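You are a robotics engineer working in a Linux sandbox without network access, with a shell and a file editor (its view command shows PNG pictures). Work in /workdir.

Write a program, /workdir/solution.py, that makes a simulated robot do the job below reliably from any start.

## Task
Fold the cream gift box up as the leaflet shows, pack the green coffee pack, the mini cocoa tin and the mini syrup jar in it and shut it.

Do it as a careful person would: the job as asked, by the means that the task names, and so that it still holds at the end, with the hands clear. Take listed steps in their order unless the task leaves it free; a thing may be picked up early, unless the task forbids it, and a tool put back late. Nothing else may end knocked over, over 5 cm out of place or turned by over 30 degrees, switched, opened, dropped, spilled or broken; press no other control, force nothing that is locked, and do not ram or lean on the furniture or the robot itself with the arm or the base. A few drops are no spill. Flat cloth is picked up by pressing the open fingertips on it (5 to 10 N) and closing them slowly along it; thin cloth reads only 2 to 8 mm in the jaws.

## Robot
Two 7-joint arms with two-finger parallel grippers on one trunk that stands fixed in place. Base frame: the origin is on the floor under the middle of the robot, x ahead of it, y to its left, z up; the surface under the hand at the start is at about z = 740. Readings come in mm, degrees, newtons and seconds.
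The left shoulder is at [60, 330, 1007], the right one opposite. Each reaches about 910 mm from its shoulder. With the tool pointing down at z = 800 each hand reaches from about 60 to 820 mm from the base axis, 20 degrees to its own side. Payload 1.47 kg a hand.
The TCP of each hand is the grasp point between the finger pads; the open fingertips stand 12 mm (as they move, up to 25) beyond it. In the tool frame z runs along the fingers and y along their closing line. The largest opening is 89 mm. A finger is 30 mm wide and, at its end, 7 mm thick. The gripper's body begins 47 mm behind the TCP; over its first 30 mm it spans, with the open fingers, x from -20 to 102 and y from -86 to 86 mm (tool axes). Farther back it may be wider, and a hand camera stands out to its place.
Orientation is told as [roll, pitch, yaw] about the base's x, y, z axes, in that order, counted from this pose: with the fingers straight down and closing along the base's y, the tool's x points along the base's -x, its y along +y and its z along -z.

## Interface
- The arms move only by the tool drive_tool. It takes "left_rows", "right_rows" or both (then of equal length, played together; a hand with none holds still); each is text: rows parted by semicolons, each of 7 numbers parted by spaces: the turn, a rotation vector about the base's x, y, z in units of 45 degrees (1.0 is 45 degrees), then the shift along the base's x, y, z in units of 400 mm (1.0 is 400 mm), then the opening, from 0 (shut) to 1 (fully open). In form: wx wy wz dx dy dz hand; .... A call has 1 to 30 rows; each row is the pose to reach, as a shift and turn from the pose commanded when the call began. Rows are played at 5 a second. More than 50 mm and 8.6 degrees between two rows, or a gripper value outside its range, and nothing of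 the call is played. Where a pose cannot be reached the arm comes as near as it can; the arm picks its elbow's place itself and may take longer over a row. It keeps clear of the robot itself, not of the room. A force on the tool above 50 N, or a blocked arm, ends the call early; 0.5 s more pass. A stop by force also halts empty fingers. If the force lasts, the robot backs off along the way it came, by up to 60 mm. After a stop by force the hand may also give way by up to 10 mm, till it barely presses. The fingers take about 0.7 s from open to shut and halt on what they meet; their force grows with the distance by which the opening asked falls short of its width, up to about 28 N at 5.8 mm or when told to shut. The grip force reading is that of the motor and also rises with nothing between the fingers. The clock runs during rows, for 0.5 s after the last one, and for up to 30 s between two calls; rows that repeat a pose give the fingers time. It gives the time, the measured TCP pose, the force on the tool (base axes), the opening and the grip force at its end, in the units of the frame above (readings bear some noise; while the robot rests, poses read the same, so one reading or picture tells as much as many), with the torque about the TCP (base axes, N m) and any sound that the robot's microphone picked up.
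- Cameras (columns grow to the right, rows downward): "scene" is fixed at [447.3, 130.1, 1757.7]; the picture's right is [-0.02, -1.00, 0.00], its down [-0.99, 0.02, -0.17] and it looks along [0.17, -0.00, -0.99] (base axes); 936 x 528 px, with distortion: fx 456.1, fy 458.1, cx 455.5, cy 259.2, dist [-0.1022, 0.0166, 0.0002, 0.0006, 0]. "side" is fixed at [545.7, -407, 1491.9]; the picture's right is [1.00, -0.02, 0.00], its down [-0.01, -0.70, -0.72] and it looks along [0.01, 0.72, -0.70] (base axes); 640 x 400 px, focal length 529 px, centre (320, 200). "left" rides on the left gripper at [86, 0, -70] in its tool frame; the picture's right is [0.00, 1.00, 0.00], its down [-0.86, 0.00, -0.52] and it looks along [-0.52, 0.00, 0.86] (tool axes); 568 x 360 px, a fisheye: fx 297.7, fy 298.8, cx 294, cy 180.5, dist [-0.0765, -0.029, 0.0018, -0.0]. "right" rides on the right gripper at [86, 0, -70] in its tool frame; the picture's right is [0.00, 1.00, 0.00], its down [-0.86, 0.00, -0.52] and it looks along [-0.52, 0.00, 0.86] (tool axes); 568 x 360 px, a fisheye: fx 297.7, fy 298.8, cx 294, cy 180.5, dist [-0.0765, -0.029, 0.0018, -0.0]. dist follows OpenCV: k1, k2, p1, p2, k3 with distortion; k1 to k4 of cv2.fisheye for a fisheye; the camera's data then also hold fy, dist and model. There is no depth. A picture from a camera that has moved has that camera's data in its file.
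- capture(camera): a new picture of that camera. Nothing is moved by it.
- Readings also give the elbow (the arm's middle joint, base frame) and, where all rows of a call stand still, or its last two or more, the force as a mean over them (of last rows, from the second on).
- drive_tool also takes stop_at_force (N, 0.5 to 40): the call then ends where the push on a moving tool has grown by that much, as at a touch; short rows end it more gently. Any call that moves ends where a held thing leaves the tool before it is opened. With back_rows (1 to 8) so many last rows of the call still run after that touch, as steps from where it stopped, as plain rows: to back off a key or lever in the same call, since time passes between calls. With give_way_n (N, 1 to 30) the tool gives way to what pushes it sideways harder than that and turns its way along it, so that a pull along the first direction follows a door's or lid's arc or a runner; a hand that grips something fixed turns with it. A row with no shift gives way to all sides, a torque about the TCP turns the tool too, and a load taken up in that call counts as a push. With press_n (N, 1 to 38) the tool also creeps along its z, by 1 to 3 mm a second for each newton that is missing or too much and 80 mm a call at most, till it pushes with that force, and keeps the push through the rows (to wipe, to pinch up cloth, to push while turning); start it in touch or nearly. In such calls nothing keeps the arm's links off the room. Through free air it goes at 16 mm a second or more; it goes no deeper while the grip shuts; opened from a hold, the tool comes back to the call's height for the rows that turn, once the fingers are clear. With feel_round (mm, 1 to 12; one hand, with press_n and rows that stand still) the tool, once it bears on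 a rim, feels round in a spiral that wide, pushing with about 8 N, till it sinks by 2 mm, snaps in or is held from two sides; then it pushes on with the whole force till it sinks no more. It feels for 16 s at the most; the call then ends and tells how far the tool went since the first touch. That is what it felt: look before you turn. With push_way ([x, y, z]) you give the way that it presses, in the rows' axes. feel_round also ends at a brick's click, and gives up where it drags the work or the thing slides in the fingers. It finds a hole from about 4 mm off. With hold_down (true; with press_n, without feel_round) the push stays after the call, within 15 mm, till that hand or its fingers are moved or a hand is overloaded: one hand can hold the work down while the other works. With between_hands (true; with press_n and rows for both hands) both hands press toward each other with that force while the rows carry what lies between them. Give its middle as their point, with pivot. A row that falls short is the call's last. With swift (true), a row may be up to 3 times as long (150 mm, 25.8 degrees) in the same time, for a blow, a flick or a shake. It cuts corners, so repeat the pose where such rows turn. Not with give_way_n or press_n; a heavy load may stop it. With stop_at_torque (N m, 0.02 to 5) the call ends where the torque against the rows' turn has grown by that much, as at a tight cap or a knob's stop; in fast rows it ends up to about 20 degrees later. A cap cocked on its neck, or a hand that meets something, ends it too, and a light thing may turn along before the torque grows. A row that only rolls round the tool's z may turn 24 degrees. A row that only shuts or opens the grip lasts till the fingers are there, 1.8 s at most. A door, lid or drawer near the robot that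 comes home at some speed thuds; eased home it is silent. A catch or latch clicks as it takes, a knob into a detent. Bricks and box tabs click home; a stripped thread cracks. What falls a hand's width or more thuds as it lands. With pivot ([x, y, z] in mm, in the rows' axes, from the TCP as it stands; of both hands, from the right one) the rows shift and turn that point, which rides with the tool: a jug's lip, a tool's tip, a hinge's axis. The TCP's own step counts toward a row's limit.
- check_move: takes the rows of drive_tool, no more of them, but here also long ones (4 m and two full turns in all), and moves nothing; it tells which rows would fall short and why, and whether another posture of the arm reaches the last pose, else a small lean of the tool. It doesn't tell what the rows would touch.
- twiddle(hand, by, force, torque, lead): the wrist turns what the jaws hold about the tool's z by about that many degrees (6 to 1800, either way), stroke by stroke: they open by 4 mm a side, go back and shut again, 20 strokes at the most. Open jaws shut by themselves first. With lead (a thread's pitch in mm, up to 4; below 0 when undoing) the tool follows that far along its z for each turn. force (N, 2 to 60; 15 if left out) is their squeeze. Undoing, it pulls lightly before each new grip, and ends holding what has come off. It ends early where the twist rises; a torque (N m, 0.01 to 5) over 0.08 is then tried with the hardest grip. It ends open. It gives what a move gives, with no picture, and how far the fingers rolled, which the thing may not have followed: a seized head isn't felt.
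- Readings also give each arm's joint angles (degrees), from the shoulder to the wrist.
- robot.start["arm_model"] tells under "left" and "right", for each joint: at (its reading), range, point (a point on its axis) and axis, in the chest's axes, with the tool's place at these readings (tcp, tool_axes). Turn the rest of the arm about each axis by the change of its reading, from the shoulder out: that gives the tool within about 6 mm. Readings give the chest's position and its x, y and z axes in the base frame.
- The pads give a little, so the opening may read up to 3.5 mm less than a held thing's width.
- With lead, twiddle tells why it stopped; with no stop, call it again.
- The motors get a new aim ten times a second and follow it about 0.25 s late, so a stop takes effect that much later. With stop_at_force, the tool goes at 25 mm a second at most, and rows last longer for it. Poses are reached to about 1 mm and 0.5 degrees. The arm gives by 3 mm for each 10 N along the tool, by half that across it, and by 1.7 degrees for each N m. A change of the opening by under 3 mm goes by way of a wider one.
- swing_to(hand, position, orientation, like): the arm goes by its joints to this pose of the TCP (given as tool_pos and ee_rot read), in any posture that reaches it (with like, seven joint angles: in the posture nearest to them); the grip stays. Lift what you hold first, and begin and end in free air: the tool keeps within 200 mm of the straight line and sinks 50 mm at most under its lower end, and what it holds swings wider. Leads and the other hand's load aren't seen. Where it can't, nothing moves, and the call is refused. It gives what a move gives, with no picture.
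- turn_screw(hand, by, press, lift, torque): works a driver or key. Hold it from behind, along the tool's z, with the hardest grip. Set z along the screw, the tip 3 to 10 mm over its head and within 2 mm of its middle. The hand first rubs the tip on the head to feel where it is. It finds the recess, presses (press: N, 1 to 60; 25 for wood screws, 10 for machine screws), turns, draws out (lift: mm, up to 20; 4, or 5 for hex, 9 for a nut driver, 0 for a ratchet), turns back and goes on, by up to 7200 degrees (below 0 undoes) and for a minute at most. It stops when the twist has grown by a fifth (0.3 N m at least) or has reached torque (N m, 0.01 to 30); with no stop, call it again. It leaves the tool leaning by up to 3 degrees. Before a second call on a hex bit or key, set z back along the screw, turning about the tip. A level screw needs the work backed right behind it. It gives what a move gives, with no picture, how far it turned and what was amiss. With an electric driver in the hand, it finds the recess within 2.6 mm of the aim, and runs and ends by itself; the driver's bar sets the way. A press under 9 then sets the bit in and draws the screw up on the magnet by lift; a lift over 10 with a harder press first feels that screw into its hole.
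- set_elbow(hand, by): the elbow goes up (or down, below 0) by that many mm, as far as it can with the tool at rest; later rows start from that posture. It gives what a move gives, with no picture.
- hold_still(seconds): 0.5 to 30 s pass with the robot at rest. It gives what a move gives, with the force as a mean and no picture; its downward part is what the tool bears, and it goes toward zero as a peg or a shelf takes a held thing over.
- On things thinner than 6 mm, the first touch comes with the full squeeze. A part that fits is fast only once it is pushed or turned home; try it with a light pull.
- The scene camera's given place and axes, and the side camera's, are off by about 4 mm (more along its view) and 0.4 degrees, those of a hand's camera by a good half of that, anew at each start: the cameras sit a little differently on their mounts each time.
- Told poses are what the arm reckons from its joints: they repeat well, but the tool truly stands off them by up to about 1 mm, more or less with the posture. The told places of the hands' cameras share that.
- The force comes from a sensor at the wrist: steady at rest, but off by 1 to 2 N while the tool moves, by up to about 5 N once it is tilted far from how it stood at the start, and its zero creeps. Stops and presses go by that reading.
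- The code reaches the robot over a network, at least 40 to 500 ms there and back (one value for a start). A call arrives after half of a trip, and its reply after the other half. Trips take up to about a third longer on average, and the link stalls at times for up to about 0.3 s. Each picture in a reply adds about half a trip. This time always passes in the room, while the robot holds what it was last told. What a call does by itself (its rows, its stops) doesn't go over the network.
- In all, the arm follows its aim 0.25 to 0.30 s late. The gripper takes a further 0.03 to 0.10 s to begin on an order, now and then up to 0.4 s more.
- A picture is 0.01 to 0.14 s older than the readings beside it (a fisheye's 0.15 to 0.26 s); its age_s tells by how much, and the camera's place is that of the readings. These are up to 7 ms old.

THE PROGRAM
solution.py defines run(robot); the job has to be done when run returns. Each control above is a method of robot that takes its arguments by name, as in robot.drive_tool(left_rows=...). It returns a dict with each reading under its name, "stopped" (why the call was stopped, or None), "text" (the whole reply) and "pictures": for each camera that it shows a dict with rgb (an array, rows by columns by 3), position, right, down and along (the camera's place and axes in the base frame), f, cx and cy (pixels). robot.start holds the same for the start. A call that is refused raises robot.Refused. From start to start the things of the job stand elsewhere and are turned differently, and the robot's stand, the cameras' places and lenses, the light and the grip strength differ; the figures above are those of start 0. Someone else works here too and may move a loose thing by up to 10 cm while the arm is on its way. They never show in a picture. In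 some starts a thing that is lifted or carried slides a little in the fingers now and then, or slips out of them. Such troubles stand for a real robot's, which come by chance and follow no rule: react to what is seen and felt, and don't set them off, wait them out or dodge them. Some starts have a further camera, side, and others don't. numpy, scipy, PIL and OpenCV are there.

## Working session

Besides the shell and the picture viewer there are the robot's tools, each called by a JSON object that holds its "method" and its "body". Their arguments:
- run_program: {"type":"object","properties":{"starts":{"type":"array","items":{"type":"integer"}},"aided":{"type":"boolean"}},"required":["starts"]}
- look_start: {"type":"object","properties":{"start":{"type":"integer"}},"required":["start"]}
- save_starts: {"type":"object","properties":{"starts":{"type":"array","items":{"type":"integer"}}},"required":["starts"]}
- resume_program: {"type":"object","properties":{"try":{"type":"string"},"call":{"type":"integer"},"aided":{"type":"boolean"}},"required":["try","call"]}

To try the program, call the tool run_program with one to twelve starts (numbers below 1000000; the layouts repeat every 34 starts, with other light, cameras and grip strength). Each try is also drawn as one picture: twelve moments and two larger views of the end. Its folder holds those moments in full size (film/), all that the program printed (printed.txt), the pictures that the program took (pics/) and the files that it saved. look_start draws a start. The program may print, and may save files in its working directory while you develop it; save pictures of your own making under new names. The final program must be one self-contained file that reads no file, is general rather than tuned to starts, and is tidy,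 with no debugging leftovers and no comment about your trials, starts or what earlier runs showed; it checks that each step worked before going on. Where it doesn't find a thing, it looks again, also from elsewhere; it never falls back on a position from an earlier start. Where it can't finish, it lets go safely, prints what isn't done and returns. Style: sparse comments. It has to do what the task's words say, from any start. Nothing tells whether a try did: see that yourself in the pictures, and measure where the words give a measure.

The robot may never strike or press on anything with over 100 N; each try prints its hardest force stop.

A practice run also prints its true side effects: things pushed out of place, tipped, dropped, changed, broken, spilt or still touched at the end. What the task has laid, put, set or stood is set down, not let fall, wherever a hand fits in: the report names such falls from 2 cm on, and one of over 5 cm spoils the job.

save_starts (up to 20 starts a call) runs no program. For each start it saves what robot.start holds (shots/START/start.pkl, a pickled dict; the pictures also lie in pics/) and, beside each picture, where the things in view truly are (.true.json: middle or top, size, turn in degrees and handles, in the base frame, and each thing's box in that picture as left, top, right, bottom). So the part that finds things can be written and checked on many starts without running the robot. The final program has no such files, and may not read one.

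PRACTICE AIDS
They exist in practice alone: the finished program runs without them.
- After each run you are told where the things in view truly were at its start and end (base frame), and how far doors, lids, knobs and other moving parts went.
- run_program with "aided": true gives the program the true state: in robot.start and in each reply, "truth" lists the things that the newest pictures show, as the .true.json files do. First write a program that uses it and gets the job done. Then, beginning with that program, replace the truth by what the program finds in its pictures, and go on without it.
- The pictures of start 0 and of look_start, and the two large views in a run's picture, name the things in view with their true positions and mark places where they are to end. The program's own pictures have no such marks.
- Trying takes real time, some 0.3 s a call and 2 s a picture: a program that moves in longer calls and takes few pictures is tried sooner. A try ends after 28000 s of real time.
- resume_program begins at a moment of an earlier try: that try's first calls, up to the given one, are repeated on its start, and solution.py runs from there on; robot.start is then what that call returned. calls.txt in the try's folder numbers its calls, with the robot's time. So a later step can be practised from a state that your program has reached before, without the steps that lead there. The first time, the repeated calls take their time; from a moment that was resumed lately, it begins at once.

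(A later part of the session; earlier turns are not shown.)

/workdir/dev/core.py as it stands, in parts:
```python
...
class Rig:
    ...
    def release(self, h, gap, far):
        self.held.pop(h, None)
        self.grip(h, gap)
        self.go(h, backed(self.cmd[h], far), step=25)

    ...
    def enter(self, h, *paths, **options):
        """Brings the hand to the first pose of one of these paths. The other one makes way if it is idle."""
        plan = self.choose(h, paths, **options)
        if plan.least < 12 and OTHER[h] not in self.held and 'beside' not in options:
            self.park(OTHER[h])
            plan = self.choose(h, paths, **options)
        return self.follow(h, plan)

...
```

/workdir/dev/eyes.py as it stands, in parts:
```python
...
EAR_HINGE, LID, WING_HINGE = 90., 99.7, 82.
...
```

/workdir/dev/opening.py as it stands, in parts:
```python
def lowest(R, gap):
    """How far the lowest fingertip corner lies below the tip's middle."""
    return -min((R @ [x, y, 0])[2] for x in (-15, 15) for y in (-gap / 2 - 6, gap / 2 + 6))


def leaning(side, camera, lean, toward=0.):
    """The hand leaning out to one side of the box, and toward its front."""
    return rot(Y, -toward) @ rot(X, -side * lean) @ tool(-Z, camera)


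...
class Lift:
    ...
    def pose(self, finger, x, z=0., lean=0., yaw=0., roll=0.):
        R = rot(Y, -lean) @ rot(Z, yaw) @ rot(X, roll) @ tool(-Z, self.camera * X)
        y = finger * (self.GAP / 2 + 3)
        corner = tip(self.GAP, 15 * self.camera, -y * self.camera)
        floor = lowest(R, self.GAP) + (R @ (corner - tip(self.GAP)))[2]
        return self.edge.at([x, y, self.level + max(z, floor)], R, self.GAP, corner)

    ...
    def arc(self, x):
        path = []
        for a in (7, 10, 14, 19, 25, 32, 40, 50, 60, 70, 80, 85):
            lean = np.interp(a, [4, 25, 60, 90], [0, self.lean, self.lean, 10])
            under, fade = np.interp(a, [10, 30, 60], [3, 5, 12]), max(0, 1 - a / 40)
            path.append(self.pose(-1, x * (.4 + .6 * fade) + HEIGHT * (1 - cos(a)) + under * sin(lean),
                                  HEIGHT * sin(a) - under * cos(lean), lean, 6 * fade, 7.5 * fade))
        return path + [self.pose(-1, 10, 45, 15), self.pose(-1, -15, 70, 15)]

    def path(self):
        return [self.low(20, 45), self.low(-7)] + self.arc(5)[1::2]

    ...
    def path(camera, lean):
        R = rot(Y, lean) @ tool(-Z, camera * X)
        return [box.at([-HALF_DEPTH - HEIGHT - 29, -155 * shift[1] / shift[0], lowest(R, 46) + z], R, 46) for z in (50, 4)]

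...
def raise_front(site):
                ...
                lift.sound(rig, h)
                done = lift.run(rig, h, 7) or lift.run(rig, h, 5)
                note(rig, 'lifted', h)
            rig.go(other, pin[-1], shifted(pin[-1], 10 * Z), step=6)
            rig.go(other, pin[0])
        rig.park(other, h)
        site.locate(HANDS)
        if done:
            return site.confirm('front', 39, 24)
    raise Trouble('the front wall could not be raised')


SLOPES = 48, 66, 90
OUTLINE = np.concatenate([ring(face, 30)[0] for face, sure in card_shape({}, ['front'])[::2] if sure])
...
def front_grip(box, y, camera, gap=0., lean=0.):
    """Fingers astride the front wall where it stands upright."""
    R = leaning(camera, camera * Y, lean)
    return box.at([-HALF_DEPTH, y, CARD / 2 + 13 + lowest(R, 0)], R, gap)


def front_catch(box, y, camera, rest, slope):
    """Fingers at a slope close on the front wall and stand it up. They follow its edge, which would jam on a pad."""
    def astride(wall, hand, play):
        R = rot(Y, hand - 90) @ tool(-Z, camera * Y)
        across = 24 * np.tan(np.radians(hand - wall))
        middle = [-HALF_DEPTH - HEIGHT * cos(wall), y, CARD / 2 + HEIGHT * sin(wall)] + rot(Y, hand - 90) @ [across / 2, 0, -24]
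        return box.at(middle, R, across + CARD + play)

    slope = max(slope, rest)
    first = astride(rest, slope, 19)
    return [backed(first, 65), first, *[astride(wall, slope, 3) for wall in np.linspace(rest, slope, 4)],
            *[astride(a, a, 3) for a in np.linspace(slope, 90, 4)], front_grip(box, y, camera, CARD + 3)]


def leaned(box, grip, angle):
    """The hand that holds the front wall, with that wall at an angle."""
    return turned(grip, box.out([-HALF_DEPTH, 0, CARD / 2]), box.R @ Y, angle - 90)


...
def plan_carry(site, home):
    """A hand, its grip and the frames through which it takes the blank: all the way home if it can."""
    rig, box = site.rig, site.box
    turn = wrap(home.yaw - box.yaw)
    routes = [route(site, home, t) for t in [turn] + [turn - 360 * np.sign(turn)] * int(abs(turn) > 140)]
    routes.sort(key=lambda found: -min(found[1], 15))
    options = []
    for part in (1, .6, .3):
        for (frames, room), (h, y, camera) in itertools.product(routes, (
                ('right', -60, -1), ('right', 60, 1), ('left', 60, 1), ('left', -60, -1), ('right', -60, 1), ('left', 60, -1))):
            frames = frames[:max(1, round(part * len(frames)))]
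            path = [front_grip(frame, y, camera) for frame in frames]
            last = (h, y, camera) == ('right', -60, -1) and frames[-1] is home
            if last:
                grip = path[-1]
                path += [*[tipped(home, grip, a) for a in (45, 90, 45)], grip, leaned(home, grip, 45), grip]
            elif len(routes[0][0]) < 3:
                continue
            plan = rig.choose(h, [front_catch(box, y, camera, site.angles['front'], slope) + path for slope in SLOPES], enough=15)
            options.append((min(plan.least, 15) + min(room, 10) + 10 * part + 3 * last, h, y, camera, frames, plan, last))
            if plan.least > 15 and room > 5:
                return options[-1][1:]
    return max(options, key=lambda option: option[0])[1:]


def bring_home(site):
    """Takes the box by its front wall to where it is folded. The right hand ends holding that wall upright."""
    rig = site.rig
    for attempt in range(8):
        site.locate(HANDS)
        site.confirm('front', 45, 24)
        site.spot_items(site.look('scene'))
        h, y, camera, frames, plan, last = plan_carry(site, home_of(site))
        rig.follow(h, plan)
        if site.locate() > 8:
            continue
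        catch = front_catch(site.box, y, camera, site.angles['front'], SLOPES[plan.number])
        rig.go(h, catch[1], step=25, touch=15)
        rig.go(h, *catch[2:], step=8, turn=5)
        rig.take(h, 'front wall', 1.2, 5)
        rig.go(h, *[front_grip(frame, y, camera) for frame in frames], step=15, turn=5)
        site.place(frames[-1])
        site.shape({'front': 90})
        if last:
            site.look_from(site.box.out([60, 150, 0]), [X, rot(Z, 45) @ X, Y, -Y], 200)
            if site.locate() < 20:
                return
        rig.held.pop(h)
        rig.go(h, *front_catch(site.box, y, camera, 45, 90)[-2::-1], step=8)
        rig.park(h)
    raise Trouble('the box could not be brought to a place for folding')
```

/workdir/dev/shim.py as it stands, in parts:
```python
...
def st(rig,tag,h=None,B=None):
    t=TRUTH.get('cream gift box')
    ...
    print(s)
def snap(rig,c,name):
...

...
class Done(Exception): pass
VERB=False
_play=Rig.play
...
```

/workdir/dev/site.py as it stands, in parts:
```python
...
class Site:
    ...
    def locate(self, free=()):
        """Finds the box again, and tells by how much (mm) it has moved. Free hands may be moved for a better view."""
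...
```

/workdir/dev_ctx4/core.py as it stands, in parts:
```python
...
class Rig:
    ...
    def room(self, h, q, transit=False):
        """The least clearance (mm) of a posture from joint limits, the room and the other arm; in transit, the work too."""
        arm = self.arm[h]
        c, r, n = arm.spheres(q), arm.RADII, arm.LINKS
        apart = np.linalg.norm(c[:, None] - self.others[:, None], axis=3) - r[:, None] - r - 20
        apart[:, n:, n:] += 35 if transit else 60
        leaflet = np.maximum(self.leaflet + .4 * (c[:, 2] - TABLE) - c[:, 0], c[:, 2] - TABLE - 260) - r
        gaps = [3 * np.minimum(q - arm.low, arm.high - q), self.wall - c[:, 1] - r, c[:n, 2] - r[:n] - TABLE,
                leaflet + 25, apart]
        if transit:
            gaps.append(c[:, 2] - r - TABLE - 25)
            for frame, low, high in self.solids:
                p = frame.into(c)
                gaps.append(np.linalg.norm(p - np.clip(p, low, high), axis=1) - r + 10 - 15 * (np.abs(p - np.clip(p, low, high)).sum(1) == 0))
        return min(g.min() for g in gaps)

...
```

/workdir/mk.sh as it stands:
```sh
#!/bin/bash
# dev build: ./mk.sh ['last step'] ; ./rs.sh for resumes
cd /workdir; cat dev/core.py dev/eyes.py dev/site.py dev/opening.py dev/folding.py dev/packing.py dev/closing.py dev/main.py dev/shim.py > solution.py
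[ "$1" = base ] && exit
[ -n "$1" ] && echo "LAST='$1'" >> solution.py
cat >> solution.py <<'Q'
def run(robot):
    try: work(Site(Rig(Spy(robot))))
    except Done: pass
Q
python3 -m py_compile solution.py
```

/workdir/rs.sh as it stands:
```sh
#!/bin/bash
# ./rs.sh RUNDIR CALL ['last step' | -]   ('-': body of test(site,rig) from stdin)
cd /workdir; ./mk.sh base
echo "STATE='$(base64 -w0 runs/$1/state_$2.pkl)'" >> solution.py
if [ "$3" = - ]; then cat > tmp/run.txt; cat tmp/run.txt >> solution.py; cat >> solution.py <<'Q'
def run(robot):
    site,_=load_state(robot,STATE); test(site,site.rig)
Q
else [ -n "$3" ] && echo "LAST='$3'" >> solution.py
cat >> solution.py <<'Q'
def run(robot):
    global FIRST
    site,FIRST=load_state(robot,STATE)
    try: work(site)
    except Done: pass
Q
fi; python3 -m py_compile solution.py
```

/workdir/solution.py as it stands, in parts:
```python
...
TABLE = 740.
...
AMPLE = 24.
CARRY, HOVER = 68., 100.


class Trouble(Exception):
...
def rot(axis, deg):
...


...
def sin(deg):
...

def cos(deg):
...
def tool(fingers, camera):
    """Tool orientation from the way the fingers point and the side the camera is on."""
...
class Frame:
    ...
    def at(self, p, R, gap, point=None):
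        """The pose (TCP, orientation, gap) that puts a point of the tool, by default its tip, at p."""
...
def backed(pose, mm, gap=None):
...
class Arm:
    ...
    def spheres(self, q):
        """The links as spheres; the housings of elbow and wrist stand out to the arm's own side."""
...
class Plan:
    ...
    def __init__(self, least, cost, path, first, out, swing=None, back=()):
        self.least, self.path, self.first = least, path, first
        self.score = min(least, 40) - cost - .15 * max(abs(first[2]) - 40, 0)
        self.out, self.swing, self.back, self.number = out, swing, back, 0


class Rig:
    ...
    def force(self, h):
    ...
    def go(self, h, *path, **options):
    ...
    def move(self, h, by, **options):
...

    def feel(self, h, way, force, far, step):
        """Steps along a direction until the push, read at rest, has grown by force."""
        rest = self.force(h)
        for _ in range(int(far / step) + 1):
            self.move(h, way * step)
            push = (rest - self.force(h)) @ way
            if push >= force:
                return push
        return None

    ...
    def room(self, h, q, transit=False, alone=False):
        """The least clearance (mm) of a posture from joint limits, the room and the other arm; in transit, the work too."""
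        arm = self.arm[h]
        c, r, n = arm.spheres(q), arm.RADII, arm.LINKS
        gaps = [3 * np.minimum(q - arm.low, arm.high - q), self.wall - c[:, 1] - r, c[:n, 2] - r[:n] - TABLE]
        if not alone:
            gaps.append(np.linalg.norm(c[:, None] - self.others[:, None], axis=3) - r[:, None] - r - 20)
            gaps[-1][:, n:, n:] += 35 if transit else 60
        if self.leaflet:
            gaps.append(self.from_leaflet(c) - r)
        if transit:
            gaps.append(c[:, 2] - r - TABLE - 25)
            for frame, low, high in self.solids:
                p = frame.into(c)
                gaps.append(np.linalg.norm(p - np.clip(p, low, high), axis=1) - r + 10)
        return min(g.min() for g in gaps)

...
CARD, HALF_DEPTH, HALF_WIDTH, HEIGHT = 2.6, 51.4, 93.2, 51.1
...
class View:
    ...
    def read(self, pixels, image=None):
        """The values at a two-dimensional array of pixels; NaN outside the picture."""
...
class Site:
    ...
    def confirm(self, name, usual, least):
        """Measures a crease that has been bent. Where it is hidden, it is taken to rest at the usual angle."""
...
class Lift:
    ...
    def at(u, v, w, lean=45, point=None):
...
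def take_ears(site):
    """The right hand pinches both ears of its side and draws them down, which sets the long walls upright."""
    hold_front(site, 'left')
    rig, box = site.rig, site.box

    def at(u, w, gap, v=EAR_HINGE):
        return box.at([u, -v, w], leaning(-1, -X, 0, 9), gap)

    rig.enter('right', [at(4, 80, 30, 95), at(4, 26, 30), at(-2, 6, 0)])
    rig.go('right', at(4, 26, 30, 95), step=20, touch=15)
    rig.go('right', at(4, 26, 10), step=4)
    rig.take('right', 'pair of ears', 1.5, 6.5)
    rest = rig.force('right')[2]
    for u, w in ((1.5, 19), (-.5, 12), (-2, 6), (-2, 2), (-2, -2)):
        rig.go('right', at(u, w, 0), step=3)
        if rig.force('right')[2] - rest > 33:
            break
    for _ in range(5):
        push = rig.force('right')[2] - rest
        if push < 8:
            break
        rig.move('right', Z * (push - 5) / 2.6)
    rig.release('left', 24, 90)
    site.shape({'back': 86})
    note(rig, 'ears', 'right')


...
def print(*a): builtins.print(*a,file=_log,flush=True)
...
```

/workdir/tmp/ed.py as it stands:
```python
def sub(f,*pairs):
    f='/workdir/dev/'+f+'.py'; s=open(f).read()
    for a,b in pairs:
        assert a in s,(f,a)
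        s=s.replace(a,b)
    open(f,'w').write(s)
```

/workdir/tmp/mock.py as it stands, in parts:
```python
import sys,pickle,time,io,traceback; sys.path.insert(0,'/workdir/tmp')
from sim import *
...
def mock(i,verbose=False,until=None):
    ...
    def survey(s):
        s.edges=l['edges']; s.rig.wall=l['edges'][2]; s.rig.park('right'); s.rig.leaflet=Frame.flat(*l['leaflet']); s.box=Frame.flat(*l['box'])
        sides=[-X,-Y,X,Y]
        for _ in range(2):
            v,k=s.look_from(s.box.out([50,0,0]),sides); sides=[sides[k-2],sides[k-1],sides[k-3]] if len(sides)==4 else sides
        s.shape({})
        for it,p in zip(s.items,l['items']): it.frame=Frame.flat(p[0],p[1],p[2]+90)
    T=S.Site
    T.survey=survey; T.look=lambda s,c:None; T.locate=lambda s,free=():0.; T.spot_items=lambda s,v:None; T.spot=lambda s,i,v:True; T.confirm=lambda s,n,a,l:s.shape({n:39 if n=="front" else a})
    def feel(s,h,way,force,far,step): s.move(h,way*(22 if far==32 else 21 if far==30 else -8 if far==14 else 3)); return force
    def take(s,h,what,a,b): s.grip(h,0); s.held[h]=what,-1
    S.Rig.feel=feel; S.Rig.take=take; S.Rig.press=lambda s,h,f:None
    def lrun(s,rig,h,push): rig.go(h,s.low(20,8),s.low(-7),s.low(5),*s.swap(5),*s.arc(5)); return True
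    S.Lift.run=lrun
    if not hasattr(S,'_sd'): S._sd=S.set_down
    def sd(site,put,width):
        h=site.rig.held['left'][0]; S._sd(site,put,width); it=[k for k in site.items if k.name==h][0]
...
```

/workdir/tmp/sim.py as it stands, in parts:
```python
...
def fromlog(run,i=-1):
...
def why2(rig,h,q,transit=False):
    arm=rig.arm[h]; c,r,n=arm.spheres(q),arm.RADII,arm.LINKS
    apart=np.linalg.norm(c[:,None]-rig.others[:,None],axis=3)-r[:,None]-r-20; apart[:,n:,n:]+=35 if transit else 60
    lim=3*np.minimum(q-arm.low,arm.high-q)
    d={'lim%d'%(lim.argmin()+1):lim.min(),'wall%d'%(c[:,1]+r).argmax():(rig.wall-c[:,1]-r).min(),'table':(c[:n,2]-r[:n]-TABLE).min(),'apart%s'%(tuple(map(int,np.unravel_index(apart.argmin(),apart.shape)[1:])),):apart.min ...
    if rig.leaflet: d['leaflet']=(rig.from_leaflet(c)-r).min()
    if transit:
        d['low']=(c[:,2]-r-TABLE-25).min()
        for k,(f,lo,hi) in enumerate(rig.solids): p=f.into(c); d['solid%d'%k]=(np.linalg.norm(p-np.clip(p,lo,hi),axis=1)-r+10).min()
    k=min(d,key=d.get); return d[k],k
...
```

```bash
cd /workdir; python3 - <<'E'
import sys; sys.path.insert(0,'/workdir/tmp')
from ed import sub
s=open('/workdir/dev/opening.py').read()
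a=s.index('def front_catch'); b=s.index('def leaned')
sub('opening',(s[a:b],'''def front_catch(box, y, camera, rest, slope):
    """Fingers at a slope close on the front wall. They follow its edge, which would jam on a pad."""
    R = rot(Y, slope - 90) @ tool(-Z, camera * Y)

    def astride(wall, play):
        across = 38 * np.tan(np.radians(slope - wall))
        gap = abs(across) + CARD + play
        u, v, w = [-HALF_DEPTH - HEIGHT * cos(wall), y, CARD / 2 + HEIGHT * sin(wall)] + rot(Y, slope - 90) @ [across / 2, 0, -38]
        return box.at([u, v, max(w, 6 + lowest(R, gap) - 4 * cos(slope))], R, gap)

    return [backed(astride(rest, 18), 65), astride(rest, 18), *[astride(wall, 6) for wall in np.linspace(rest, slope, 4)]]


'''),
("SLOPES = 48, 66, 90","SLOPES = 60, 75, 90"),
('''        return path + [self.pose(-1, 10, 45, 15), self.pose(-1, -15, 70, 15)]
''','''        over = [self.pose(-1, HEIGHT + 2 - 38 * cos(a), 38 * sin(a), 10) for a in (95, 110, 123, 110, 90, 70, 50)]
        return path + over + [self.pose(-1, 5, 42, 12), self.pose(-1, -15, 70, 15)]
'''),
("for a in (7, 10, 14, 19, 25, 32, 40, 50, 60, 70, 80, 85):","for a in (7, 10, 14, 19, 25, 32, 40, 50, 60, 70, 80):"),
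("            path = [front_grip(frame, y, camera) for frame in frames]\n","            path = [front_grip(frame, y, camera) for frame in [box] + frames]\n"),
("        site.confirm('front', 45, 24)\n","        site.confirm('front', 54, 30)\n"),
("site.confirm('front', 39, 24)","site.confirm('front', 54, 30)"),
('''        rig.go(h, *[front_grip(frame, y, camera) for frame in frames], step=15, turn=5)
''','''        rig.go(h, *[front_grip(frame, y, camera) for frame in [site.box] + frames], step=15, turn=5)
        rig.relax(h)
'''),
("        rig.go(h, *front_catch(site.box, y, camera, 45, 90)[-2::-1], step=8)\n","        rig.go(h, *front_catch(site.box, y, camera, 54, 90)[::-1], step=8)\n"),
)
sub('core',('''    def feel(self, h, way''','''    def relax(self, h, left=2.):
        """Gives way until the hand bears down with little more than this force."""
        for _ in range(5):
            if self.force(h)[2] > left + 3:
                self.move(h, Z * (self.force(h)[2] - left) / 2.6)

    def feel(self, h, way'''),
("        gaps = [3 * np.minimum(q - arm.low, arm.high - q), self.wall - c[:, 1] - r, c[:n, 2] - r[:n] - TABLE]\n",
 "        gaps = [3 * np.minimum(q - arm.low, arm.high - q), self.wall - c[:, 1] - r, c[:n, 2] - r[:n] - TABLE,\n                np.linalg.norm(c[:, :2] - MAST, axis=1) - r - 35]\n"),
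("CARRY, HOVER = 68., 100.\n","CARRY, HOVER = 68., 100.\nMAST = np.array([-105., 0.])\n"),
(".15 * max(abs(first[2]) - 40, 0)",".3 * max(abs(first[2]) - 45, 0)"))
sub('folding',('''    for _ in range(5):
        push = rig.force('right')[2] - rest
        if push < 8:
            break
        rig.move('right', Z * (push - 5) / 2.6)
''','''    rig.relax('right', 5)
'''))
E
sed -i 's/39 if n=="front" else a/a/' tmp/mock.py
sed -i "s/    if rig.leaflet: d\['leaflet'\]/    d['mast']=(np.linalg.norm(c[:,:2]-MAST,axis=1)-r-35).min()\n    if rig.leaflet: d['leaflet']/" tmp/sim.py
./mk.sh; python3 - <<'E'
import sys; sys.path.insert(0,'/workdir/tmp')
from sim import *
rig=fromlog('047_start8',0); arm=rig.arm['right']
for q in([-47.8, -74.7, 97.3, 139.0, 88.2, 53.1, 83.5],[-48.8, -59.7, 122.9, 139.0, 114.6, 0.0, 68.3]):
    c=arm.spheres(np.array(q)); print((np.linalg.norm(c[:,:2]-MAST,axis=1)-arm.RADII-35)[:8].round())
E
./mk.sh 'turn in the right ears'; sed -i 's/^VERB=False/VERB=True/' solution.py
```

```text
[182.  77.  -8.   6. -50.  18. 108. 222.]
[189.  90.   9.  28. -29.   2.  65. 148.]
```

{"method": "run_program", "body": {"starts": [8], "aided": true}}

```text
start 8: the program ran to its end; ended at 236 s after 133 calls; force stops 0; side effects: gift front is still touched; picture: runs/048_start8/film.png
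truly, at the start (base frame, mm): cream gift box middle [552.0, 104.0, 741.0], turned -81.0 degrees; green coffee pack middle [606.0, 448.0, 756.0], turned 88.0 degrees; cream gift box inside top [556.0, 105.0, 743.0], turned -81.0 degrees; mini cocoa tin middle [523.0, 353.0, 758.0], turned -46.0 degrees; mini syrup jar middle [669.0, 302.0, 760.0], turned 159.0 degrees; cream gift box right front ear middle [494.0, -18.0, 741.0], turned to -0.0 degrees (shut 90.0, open 0.0); cream gift box right wall top middle [574.0, -42.0, 741.0], turned to -0.0 degrees (shut 90.0, open 0.0); cream gift box right outer wall middle [570.0, -14.0, 741.0], turned to -0.0 degrees (shut 90.0, open 0.0); cream gift box right inner wall middle [578.0, -70.0, 741.0], turned to 0.0 degrees (shut 90.0, open 0.0); cream gift box front wall middle [476.0, 93.0, 741.0], turned to 0.0 degrees (shut 90.0, open 0.0); cream gift box right back ear middle [643.0, 4.0, 741.0], turned to 0.0 degrees (shut 90.0, open 0.0); cream gift box back wall middle [628.0, 115.0, 741.0], turned to -0.0 degrees (shut 90.0, open 0.0); cream gift box left inner wall middle [526.0, 278.0, 741.0], turned to 0.0 degrees (shut 90.0, open 0.0); cream gift box left front ear middle [461.0, 204.0, 741.0], turned to -0.0 degrees (shut 90.0, open 0.0); cream gift box left wall top middle [530.0, 250.0, 741.0], turned to -0.0 degrees (shut 90.0, open 0.0); cream gift box left outer wall middle [534.0, 222.0, 741.0], turned to -0.0 degrees (shut 90.0, open 0.0)
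truly, at the end (base frame, mm): cream gift box middle [465.0, 17.0, 742.0], turned -89.0 degrees; green coffee pack middle [606.0, 448.0, 756.0], turned 88.0 degrees; cream gift box inside top [469.0, 17.0, 743.0], turned -89.0 degrees; mini cocoa tin middle [523.0, 353.0, 758.0], turned -46.0 degrees; mini syrup jar middle [669.0, 302.0, 760.0], turned 159.0 degrees; cream gift box left front ear middle [434.0, 109.0, 766.0], turned to 83.5 degrees (shut 90.0, open 0.0); cream gift box front wall middle [413.0, 16.0, 767.0], turned to 89.5 degrees (shut 90.0, open 0.0); cream gift box left outer wall middle [464.0, 131.0, 756.0], turned to 35.0 degrees (shut 90.0, open 0.0); cream gift box right inner wall middle [467.0, -144.0, 790.0], turned to 1.4 degrees (shut 90.0, open 0.0); cream gift box left wall top middle [463.0, 155.0, 773.0], turned to 1.3 degrees (shut 90.0, open 0.0); cream gift box left back ear middle [509.0, 114.0, 773.0], turned to 72.5 degrees (shut 90.0, open 0.0); cream gift box left inner wall middle [463.0, 177.0, 790.0], turned to 1.3 degrees (shut 90.0, open 0.0); cream gift box right wall top middle [466.0, -121.0, 773.0], turned to 1.3 degrees (shut 90.0, open 0.0); cream gift box back wall middle [529.0, 17.0, 764.0], turned to 59.3 degrees (shut 90.0, open 0.0); cream gift box right outer wall middle [466.0, -98.0, 756.0], turned to 34.8 degrees (shut 90.0, open 0.0); cream gift box right front ear middle [436.0, -76.0, 766.0], turned to 83.5 degrees (shut 90.0, open 0.0)
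truly, parts that move: cream gift box right front ear turns from 90 (shut) to 0 (open) degrees: -0 at the start, -0 to 153.1 on the way, 83.5 at the end; cream gift box right wall top turns from 90 (shut) to 0 (open) degrees: -0 at the start, -0 to 7.9 on the way, 1.3 at the end; cream gift box right outer wall turns from 90 (shut) to 0 (open) degrees: -0 at the start, -0 to 82.5 on the way, 34.8 at the end; cream gift box right inner wall turns from 90 (shut) to 0 (open) degrees: 0 at the start, 0 to 6.9 on the way, 1.4 at the end; cream gift box front wall turns from 90 (shut) to 0 (open) degrees: 0 at the start, 0 to 90 on the way, 89.5 at the end; cream gift box right back ear turns from 90 (shut) to 0 (open) degrees: 0 at the start, -1.3 to 143.9 on the way, 85.1 at the end; cream gift box back wall turns from 90 (shut) to 0 (open) degrees: -0 at the start, -0 to 136.1 on the way, 59.3 at the end; cream gift box left inner wall turns from 90 (shut) to 0 (open) degrees: 0 at the start, 0 to 6.8 on the way, 1.3 at the end
```

```bash
cd /workdir; grep -v "^spot\|swing \(left\|right\)" runs/048*/log.txt | cut -c1-170 | sed -n '/lifted/,$p'
```

```text
lifted R c41 t70 F[-0.6  0.  -0.5] gap25.5 F=56 box[556, 105, 741] 10 t0
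   . L [ 7.   9.5 25. ] c42 t72 F[0.2 0.1 0.1] gap0.0 F=56 box[554, 105, 742] 10 t0
   . L [ 7.6 44.4 64.2] c43 t73 F[0.1 0.2 0.3] gap0.0 F=56 box[554, 105, 742] 10 t0
plan 0 least 56 swing L c43 t73 F[0.1 0.2 0.3] gap0.0 F=56 box[554, 105, 742] 10 t0
   . L [  8.2  45.5 250.8] c44 t75 F[0.1 0.3 0.1] gap0.0 F=56 box[554, 105, 742] 10 t0
   . L [-185.1  232.8  260. ] c46 t80 F[0.3 0.4 0.3] gap39.9 F=56 box[554, 105, 742] 10 t0
plan 0 least 76 swing R c46 t80 F[-0.5  0.3 -0.1] gap25.5 F=56 box[554, 105, 742] 10 t0
   . R [-153.2  -31.4  195.8] c47 t81 F[-0.6  0.4 -0.5] gap25.5 F=56 box[554, 105, 742] 10 t0
   . R [-306.9 -436.1  259.9] c49 t87 F[-0.1  0.  -0.1] gap39.5 F=56 box[554, 105, 742] 10 t0
locate [553.5 105.5] 10.6 share 0.89/0.89 c51 t87 F=56 box[554, 105, 742] 10 t0
confirm front best 57 [ 9 10  9  9 11  9 11  8  7  4  5  9 11 12 14 13 23 23 67 85 41 11 11  9  8] c53 t87 F=56 box[554, 105, 742] 10 t0
== raise the back wall c53 t87 F=56 box[554, 105, 742] 10 t0
locate [553.5 105.4] 10.6 share 0.90/0.90 c55 t87 F=56 box[554, 105, 742] 10 t0
confirm front best 57 [ 9 10  9  9 11  9 10  8  7  7  5  8 11 12 13 14 23 23 67 84 41 15 14  8  9] c57 t87 F=56 box[554, 105, 742] 10 t0
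plan 0 least 38 swing R c58 t87 F[-0.1  0.  -0.1] gap39.5 F=56 box[554, 105, 742] 10 t0
   . R [-307.  -436.5  330.3] c59 t92 F[ 0.2 -0.1 -0.4] gap39.5 F=56 box[554, 105, 742] 10 t0
   . R [-91.6 -59.7  69.5] c61 t97 F[-0.9  0.2  0. ] gap22.4 F=56 box[554, 105, 742] 10 t0
locate [553.5 105.5] 10.6 share 0.90/0.90 c63 t97 F=56 box[554, 105, 742] 10 t0
   . R [-59.5 -58.8  12. ] c64 t101 F[-0.9  0.  -0.2] gap22.4 F=56 box[554, 105, 742] 10 t0
   . R [-58.4 -59.   12.8] c65 t104 F[-0.9  0.4 -0.3] gap8.0 F=56 box[555, 105, 742] 10 t0
   . R [-58.  -58.8  13.1] c66 t105 F[-0.6  0.5  0.1] gap2.7 F=60 box[554, 105, 741] 11 t0
take front wall R c66 t105 F[-0.6  0.5  0.1] gap2.7 F=60 box[554, 105, 741] 11 t0
   . R [-51.  -58.7  14.6] c67 t108 F[1.3 1.1 1.7] gap2.7 F=90 box[466, 16, 742] 0 t0
plan 0 least 53 L c67 t108 F[ 0.1 -0.1  0.4] gap39.9 F=90 box[466, 16, 742] 0 t0
   . L [120.1 150.9 199.9] c68 t112 F[0.  0.1 0.2] gap88.9 F=90 box[465, 16, 742] 0 t0
locate [464.7  15.4] 0.6 share 0.50/0.51 c71 t112 F=90 box[465, 16, 741] 0 t0
plan 0 least 42 L c71 t112 F[0.  0.1 0.2] gap88.9 F=90 box[465, 16, 741] 0 t0
   . L [92.2 78.1 64.3] c72 t115 F[0.5 0.1 0.4] gap0.0 F=90 box[465, 16, 742] 0 t0
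   . L [71.9 50.1 15. ] c73 t116 F[0.4 0.2 0.5] gap0.0 F=90 box[465, 16, 742] 0 t0
   . L [71.4 50.1 13. ] c74 t117 F[0.6 0.  0.5] gap0.0 F=90 box[465, 16, 742] 0 t0
   . L [71.6 50.2 11.2] c75 t118 F[0.2 0.2 1. ] gap0.0 F=90 box[465, 16, 742] 0 t0
   . L [71.7 50.1 10.6] c76 t119 F[-0.8  0.8  3.3] gap0.0 F=90 box[465, 16, 741] 0 t0
   . L [71.7 50.2 10. ] c77 t120 F[-2.   1.6  5.9] gap0.0 F=90 box[465, 16, 741] 0 t0
   . L [71.6 50.   9.5] c78 t121 F[-5.   3.6 15.4] gap0.0 F=90 box[465, 16, 741] 0 t0
   . L [71.5 50.   9.3] c79 t122 F[-3.1  1.9 21.5] gap0.0 F=90 box[465, 16, 741] 0 t0
   . L [71.5 50.   9.1] c80 t123 F[-5.   1.5 28.5] gap0.0 F=90 box[465, 16, 741] 0 t0
   . L [71.5 50.   9.1] c81 t124 F[ 0.5 -0.2 26.6] gap0.0 F=90 box[465, 16, 741] 0 t0
   . L [71.5 50.   9. ] c82 t125 F[-1.2  0.7 30.5] gap0.0 F=90 box[465, 16, 741] 0 t0
   . R [-39.3 -58.9  81. ] c83 t128 F[ 0.3 -1.6  0. ] gap3.0 F=50 B=39 box[477, 15, 775] 0 t40
tipped R c83 t128 F[ 0.3 -1.6  0. ] gap3.0 F=50 B=39 box[477, 15, 775] 0 t40
   . L [59.6 49.6 21.6] c84 t130 F[0.5 0.2 0.2] gap0.0 F=51 B=39 box[478, 16, 775] 0 t39
   . L [206.2  41.3 182.6] c85 t132 F[ 0.1  0.  -0.1] gap0.0 F=51 B=38 box[478, 16, 775] 0 t39
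   . R [-51.4 -59.2  14.9] c86 t134 F[-0.3 -0.1  3.8] gap2.7 F=90 B=34 box[466, 16, 742] 0 t0
   . L [132.6  40.6 162.4] c87 t137 F[0.8 0.  0.6] gap0.0 F=90 B=67 lid=5 box[465, 16, 741] 0 t0
   . R [-55.7 -59.   14.4] c88 t138 F[-2.   0.4  3.4] gap3.0 F=70 B=67 lid=5 box[465, 16, 742] 0 t0
   . L [ 65.2  39.6 166.5] c89 t140 F[0.9 0.4 1.2] gap0.0 F=70 B=85 lid=8 tuck=2 box[466, 16, 742] 0 t0
   . R [-60.2 -58.6  11.7] c90 t141 F[-2.7  1.3  1.5] gap3.0 F=51 B=80 lid=6 box[465, 16, 747] 0 t6
   . L [18.6 39.1 99.4] c91 t143 F[ 1.  -0.6  1. ] gap0.0 F=45 B=114 lid=6 box[466, 16, 742] 1 t0
   . L [-15.2  39.5  74.4] c92 t145 F[3.  0.4 3.4] gap0.0 F=46 B=136 lid=7 tuck=-2 box[465, 16, 742] 1 t1
pushed L c92 t145 F[3.  0.4 3.4] gap0.0 F=46 B=136 lid=7 tuck=-2 box[465, 16, 742] 1 t1
   . L [123.1  40.2 221.8] c93 t148 F[ 0.  -0.3  0.1] gap0.0 F=45 B=66 box[466, 16, 742] 0 t0
   . R [-51.4 -58.7  15.2] c94 t151 F[-1.6 -0.7  5.7] gap2.7 F=90 B=63 box[466, 16, 741] 0 t0
confirm back best 63 [ 12   9  13  14  13  13  12  12   9  10  10   7   9   9   8   9   8  10  10  12  23 107  57  49  45  39  35  34  35  32] c96 t151 F=90 B=63 box[466,
== turn in the left ears c96 t151 F=90 B=63 box[466, 16, 742] 0 t0
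plan 0 least 37 swing L c96 t151 F[0.4 0.  0.3] gap0.0 F=90 B=63 box[466, 16, 742] 0 t0
   . L [123.7  80.7 278.9] c97 t153 F[ 0.2 -0.1 -0.6] gap0.0 F=90 B=63 box[466, 16, 742] 0 t0
   . L [ 91.  175.5  64.6] c99 t158 F[ 0.3 -0.2  0.5] gap0.0 F=90 B=63 box[466, 16, 741] 0 t0
   . L [38.  66.6 26.8] c100 t162 F[-0.3  0.6  0.8] gap0.0 F=90 B=64 Lbe=143 box[466, 15, 742] 0 t0
rear L c100 t162 F[-0.3  0.6  0.8] gap0.0 F=90 B=64 Lbe=143 box[466, 15, 742] 0 t0
   . L [-78.2 159.2  40.1] c101 t165 F[0.2 0.1 0. ] gap0.0 F=90 B=61 Lbe~143 box[466, 16, 742] 0 t0
   . L [-29.7  68.2  21.6] c102 t169 F[ 1.2  0.9 -0.3] gap0.0 F=90 B=61 Lfe=158 Lbe=73 box[466, 15, 741] 0 t0
front L c102 t169 F[ 1.2  0.9 -0.3] gap0.0 F=90 B=61 Lfe=158 Lbe=73 box[466, 15, 741] 0 t0
   . L [-26.  228.3  15.5] c103 t172 F[0.1 0.1 0.3] gap0.0 F=90 B=61 Lfe=80 Lbe~73 box[466, 16, 742] 0 t0
   . R [-44.  -58.8  68.8] c104 t174 F[0.3 0.4 0.3] gap2.7 F=59 B=61 Lfe=80 Lbe~73 box[474, 16, 769] 0 t31
   . L [-33.  199.7  15. ] c105 t175 F[ 0.1 -0.1  0.3] gap0.0 F=59 B=61 Lfe=80 Lbe~73 box[474, 16, 769] 0 t31
   . R [-58.9 -58.6  13.7] c106 t177 F[-1.1  0.3  3.5] gap3.0 F=57 B~61 Lfe=80 Lbe=72 Lo=10 Lt=6 Li=5 box[466, 15, 742] 0 t0
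   . L [-24.9 110.2  90.9] c107 t180 F[-0.1  1.1  0.6] gap0.0 F=57 B~61 Lfe=85 Lbe=85 Lo=82 Lt=8 Li=7 box[466, 15, 742] 0 t0
risen L c107 t180 F[-0.1  1.1  0.6] gap0.0 F=57 B~61 Lfe=85 Lbe=85 Lo=82 Lt=8 Li=7 box[466, 15, 742] 0 t0
   . L [-24.5 197.1 101.4] c108 t182 F[ 0.1 -0.2  0.1] gap0.0 F=57 B=60 Lfe=80 Lbe~85 Lo=38 box[466, 15, 742] 0 t0
   . R [-51.7 -58.6  15.6] c109 t184 F[0.4 0.  6. ] gap2.7 F=89 B=60 Lfe=83 Lbe~85 Lo=36 box[467, 16, 741] 0 t0
confirm left wall best 39 [21 20 20 23 20 19 31 38 33 36 27 28 30 80 67 61 56 48 45] c111 t184 F=89 B=60 Lfe=83 Lbe~85 Lo=36 box[467, 16, 741] 0 t0
== turn in the right ears c111 t184 F=89 B=60 Lfe=83 Lbe~85 Lo=36 box[467, 16, 741] 0 t0
plan 0 least 11 swing L c111 t184 F[ 0.5 -0.3  0.2] gap0.0 F=89 B=60 Lfe=83 Lbe~85 Lo=36 box[467, 16, 741] 0 t0
   . L [-26.5 197.5 250.6] c112 t186 F[ 0.1  0.3 -0.1] gap0.0 F=89 B=60 Lfe=83 Lbe~85 Lo=36 box[467, 16, 741] 0 t0
   . L [-53.6  68.   85. ] c114 t194 F[-0.1 -0.1 -0.1] gap23.9 F=89 B=60 Lfe=83 Lbe=73 Lo=36 box[466, 16, 742] 0 t0
   . L [-54.2  58.7  16. ] c115 t197 F[ 0.  -0.3  0. ] gap23.9 F=89 B=60 Lfe=83 Lbe=73 Lo=36 box[466, 16, 741] 0 t0
   . L [-51.7  58.7  16.4] c116 t198 F[ 1.9 -1.1  0.2] gap2.7 F=90 B=60 Lfe=84 Lbe=73 Lo=36 box[465, 16, 742] 0 t0
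take front wall L c116 t198 F[ 1.9 -1.1  0.2] gap2.7 F=90 B=60 Lfe=84 Lbe=73 Lo=36 box[465, 16, 742] 0 t0
   . R [-51.2 -58.8  14.8] c117 t200 F[ 0.5  0.  -0.2] gap23.9 F=89 B=60 Lfe=83 Lbe=73 Lo=36 box[465, 16, 742] 0 t0
   . R [-51.3 -59.5 103.3] c118 t201 F[-0.1  0.2 -0.3] gap23.9 F=89 B=60 Lfe=83 Lbe=73 Lo=36 box[465, 16, 742] 0 t0
plan 0 least 21 swing R c118 t201 F[-0.1  0.2 -0.3] gap23.9 F=89 B=60 Lfe=83 Lbe=73 Lo=36 box[465, 16, 742] 0 t0
   . R [-51.  -59.7 155.1] c119 t203 F[-0.1  0.  -0.2] gap23.9 F=89 B=60 Lfe=83 Lbe=73 Lo=36 box[465, 16, 742] 0 t0
   . R [  95.9 -175.7   64.9] c121 t210 F[-0.1  0.1 -0.4] gap0.0 F=89 B=60 Lfe=83 Lbe=73 Lo=35 box[465, 16, 742] 0 t0
   . R [ 39.  -68.   26.3] c122 t214 F[-1.  -0.7  0.1] gap0.0 F=89 B=63 Lfe=83 Lbe=73 Lo=35 Rbe=144 box[465, 17, 742] 1 t0
rear R c122 t214 F[-1.  -0.7  0.1] gap0.0 F=89 B=63 Lfe=83 Lbe=73 Lo=35 Rbe=144 box[465, 17, 742] 1 t0
   . R [ -76.1 -160.8   39.7] c123 t217 F[-0.2  0.1 -0.4] gap0.0 F=89 B=62 Lfe=83 Lbe=73 Lo=35 Rbe~144 box[465, 17, 742] 1 t0
   . R [-27.7 -69.8  21.2] c124 t221 F[ 0.7 -1.   0.1] gap0.0 F=89 B~62 Lfe=83 Lbe=73 Lo=35 Rfe=153 Rbe=73 box[465, 17, 742] 1 t0
front R c124 t221 F[ 0.7 -1.   0.1] gap0.0 F=89 B~62 Lfe=83 Lbe=73 Lo=35 Rfe=153 Rbe=73 box[465, 17, 742] 1 t0
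   . R [ -22.5 -229.7   14.9] c125 t224 F[-0.1  0.2 -0.4] gap0.0 F=89 B=61 Lfe=83 Lbe=72 Lo=35 Rfe=78 Rbe~73 box[465, 17, 742] 1 t1
   . L [-43.3  59.3  71.9] c126 t225 F[-0.2  0.   0.5] gap2.7 F=57 B=60 Lfe=80 Lbe=72 Lo=35 Rfe=78 Rbe~73 box[473, 17, 769] 1 t32
   . R [ -32.5 -202.2   15. ] c127 t226 F[ 0.   0.  -0.3] gap0.0 F=58 B~60 Lfe=80 Lbe=72 Lo=35 Rfe=78 Rbe=73 box[472, 17, 769] 1 t32
   . L [-59.4  58.6  15.2] c128 t229 F[0.  0.5 1.1] gap3.0 F=57 B~60 Lfe=80 Lbe=72 Lo=35 Rfe=78 Rbe=73 Ro=10 Rt=6 Ri=5 box[465, 17, 742] 1 t1
   . R [ -22.2 -111.1   90.7] c129 t231 F[ 0.  -0.6 -0.6] gap0.0 F=58 B~60 Lfe=80 Lbe=72 Lo=35 Rfe=85 Rbe=85 Ro=82 Rt=8 Ri=7 box[464, 17, 742] 1 t0
risen R c129 t231 F[ 0.  -0.6 -0.6] gap0.0 F=58 B~60 Lfe=80 Lbe=72 Lo=35 Rfe=85 Rbe=85 Ro=82 Rt=8 Ri=7 box[464, 17, 742] 1 t0
   . R [ -20.4 -199.   100.7] c130 t234 F[-0.5  0.1 -0.5] gap0.0 F=58 B=59 Lfe=80 Lbe=72 Lo=35 Rfe=78 Rbe~85 Ro=38 box[464, 17, 742] 0 t0
   . L [-51.2  58.7  17.3] c131 t236 F[0.6 0.6 2.5] gap2.7 F=90 B=59 Lfe=84 Lbe=72 Lo=35 Rfe=84 Rbe~85 Ro=35 box[465, 17, 742] 1 t0
confirm right wall best 6 [20 19 23 21 20 19 19 17 19 19 22 22 23 23 21 21 20 21 19] c133 t236 F=90 B=59 Lfe=84 Lbe=72 Lo=35 Rfe=84 Rbe~85 Ro=35 box[465, 17, 741] 1 t0
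```

```bash
cd /workdir
ls runs/048_start8/*.pkl; ./rs.sh 048_start8 133 - <<'E'
def test(site,rig):
    global VERB
    VERB=True
    site.locate(); box=site.box
    def at(u, w, gap, v=EAR_HINGE):
        return box.at([u, -v, w], leaning(-1, -X, 0, 9), gap)
    rig.enter('right', [at(4, 80, 30, 95), at(4, 26, 30), at(-2, 6, 0)])
    rig.go('right', at(9, 26, 30, 96), step=20, touch=15)
    snap(rig,'right','a')
    rest=rig.force('right')
    rig.go('right', at(9, 26, 10), step=4)
    rig.take('right', 'pair of ears', 1.5, 6.5)
    snap(rig,'right','b')
    for k in range(8):
        f=box.R.T@(rig.force('right')-rest)
        rig.move('right',box.R@[-1.4,np.clip(f[1]/1.5,-2,2),-4],step=3)
        snap(rig,'scene','s'); st(rig,'drag')
    snap(rig,'right','c')
    rig.relax('right',5)
    rig.release('left',24,90)
    snap(rig,'scene','d'); st(rig,'free')
    for n,u in(('back',86),('front',88)):
        site.confirm(n,u,0); print(site.angles)
E
```

```text
runs/048_start8/state_0.pkl
runs/048_start8/state_10.pkl
runs/048_start8/state_111.pkl
runs/048_start8/state_133.pkl
runs/048_start8/state_53.pkl
runs/048_start8/state_96.pkl
```

{"method": "resume_program", "body": {"try": "048_start8", "call": 133, "aided": true}}

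```text
start 8: the program crashed; ended at 263 s after 33 calls; force stops 0; side effects: gift right front ear is still touched; gift right back ear is still touched; picture: runs/049_start8/film.png
truly, at the start (base frame, mm): cream gift box middle [552.0, 104.0, 741.0], turned -81.0 degrees; green coffee pack middle [606.0, 448.0, 756.0], turned 88.0 degrees; cream gift box inside top [556.0, 105.0, 743.0], turned -81.0 degrees; mini cocoa tin middle [523.0, 353.0, 758.0], turned -46.0 degrees; mini syrup jar middle [669.0, 302.0, 760.0], turned 159.0 degrees; cream gift box right front ear middle [494.0, -18.0, 741.0], turned to -0.0 degrees (shut 90.0, open 0.0); cream gift box right wall top middle [574.0, -42.0, 741.0], turned to -0.0 degrees (shut 90.0, open 0.0); cream gift box right outer wall middle [570.0, -14.0, 741.0], turned to -0.0 degrees (shut 90.0, open 0.0); cream gift box right inner wall middle [578.0, -70.0, 741.0], turned to 0.0 degrees (shut 90.0, open 0.0); cream gift box front wall middle [476.0, 93.0, 741.0], turned to 0.0 degrees (shut 90.0, open 0.0); cream gift box right back ear middle [643.0, 4.0, 741.0], turned to 0.0 degrees (shut 90.0, open 0.0); cream gift box back wall middle [628.0, 115.0, 741.0], turned to -0.0 degrees (shut 90.0, open 0.0); cream gift box left inner wall middle [526.0, 278.0, 741.0], turned to 0.0 degrees (shut 90.0, open 0.0); cream gift box left front ear middle [461.0, 204.0, 741.0], turned to -0.0 degrees (shut 90.0, open 0.0); cream gift box left wall top middle [530.0, 250.0, 741.0], turned to -0.0 degrees (shut 90.0, open 0.0); cream gift box left outer wall middle [534.0, 222.0, 741.0], turned to -0.0 degrees (shut 90.0, open 0.0)
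truly, at the end (base frame, mm): cream gift box middle [459.0, 14.0, 742.0], turned -90.0 degrees; green coffee pack middle [606.0, 448.0, 756.0], turned 88.0 degrees; cream gift box inside top [463.0, 14.0, 743.0], turned -90.0 degrees; mini cocoa tin middle [523.0, 353.0, 758.0], turned -46.0 degrees; mini syrup jar middle [669.0, 302.0, 760.0], turned 159.0 degrees; cream gift box right outer wall middle [460.0, -100.0, 757.0], turned to 36.3 degrees (shut 90.0, open 0.0); cream gift box right front ear middle [432.0, -77.0, 765.0], turned to 88.9 degrees (shut 90.0, open 0.0); cream gift box right back ear middle [496.0, -76.0, 770.0], turned to 89.1 degrees (shut 90.0, open 0.0); cream gift box right wall top middle [460.0, -124.0, 774.0], turned to 1.3 degrees (shut 90.0, open 0.0); cream gift box right inner wall middle [460.0, -146.0, 791.0], turned to 1.3 degrees (shut 90.0, open 0.0); cream gift box right lid wing middle [536.0, -86.0, 840.0], turned to 0.1 degrees (shut 90.0, open 0.0); cream gift box front wall middle [409.0, 13.0, 767.0], turned to 92.0 degrees (shut 90.0, open 0.0); cream gift box left front ear middle [430.0, 104.0, 766.0], turned to 87.1 degrees (shut 90.0, open 0.0); cream gift box back wall middle [517.0, 14.0, 767.0], turned to 76.1 degrees (shut 90.0, open 0.0); cream gift box left wall top middle [458.0, 152.0, 774.0], turned to 1.2 degrees (shut 90.0, open 0.0); cream gift box left inner wall middle [458.0, 174.0, 791.0], turned to 1.3 degrees (shut 90.0, open 0.0)
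truly, parts that move: cream gift box right front ear turns from 90 (shut) to 0 (open) degrees: -0 at the start, -0 to 151.1 on the way, 88.9 at the end; cream gift box right wall top turns from 90 (shut) to 0 (open) degrees: -0 at the start, -0 to 6.8 on the way, 1.3 at the end; cream gift box right outer wall turns from 90 (shut) to 0 (open) degrees: -0 at the start, -0 to 83 on the way, 36.3 at the end; cream gift box right inner wall turns from 90 (shut) to 0 (open) degrees: 0 at the start, 0 to 6 on the way, 1.3 at the end; cream gift box front wall turns from 90 (shut) to 0 (open) degrees: 0 at the start, 0 to 92.6 on the way, 92 at the end; cream gift box right back ear turns from 90 (shut) to 0 (open) degrees: 0 at the start, -1.3 to 144.6 on the way, 89.1 at the end; cream gift box back wall turns from 90 (shut) to 0 (open) degrees: -0 at the start, -0 to 136 on the way, 76.1 at the end; cream gift box left inner wall turns from 90 (shut) to 0 (open) degrees: 0 at the start, 0 to 6.6 on the way, 1.3 at the end
Traceback (most recent call last):
  File "solution.py", line 1744, in run
    site,_=load_state(robot,STATE); test(site,site.rig)
                                    ~~~~^^^^^^^^^^^^^^^
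  File "solution.py", line 1742, in test
    site.confirm(n,u,0); print(site.angles)
    ~~~~~~~~~~~~^^^^^^^
  File "solution.py", line 841, in confirm
    if scores[~good].max() > 1.3 * scores[good].max() + 8:
       ~~~~~~~~~~~~~~~~~^^
ValueError: zero-size array to reduction operation maximum which has no identity
```

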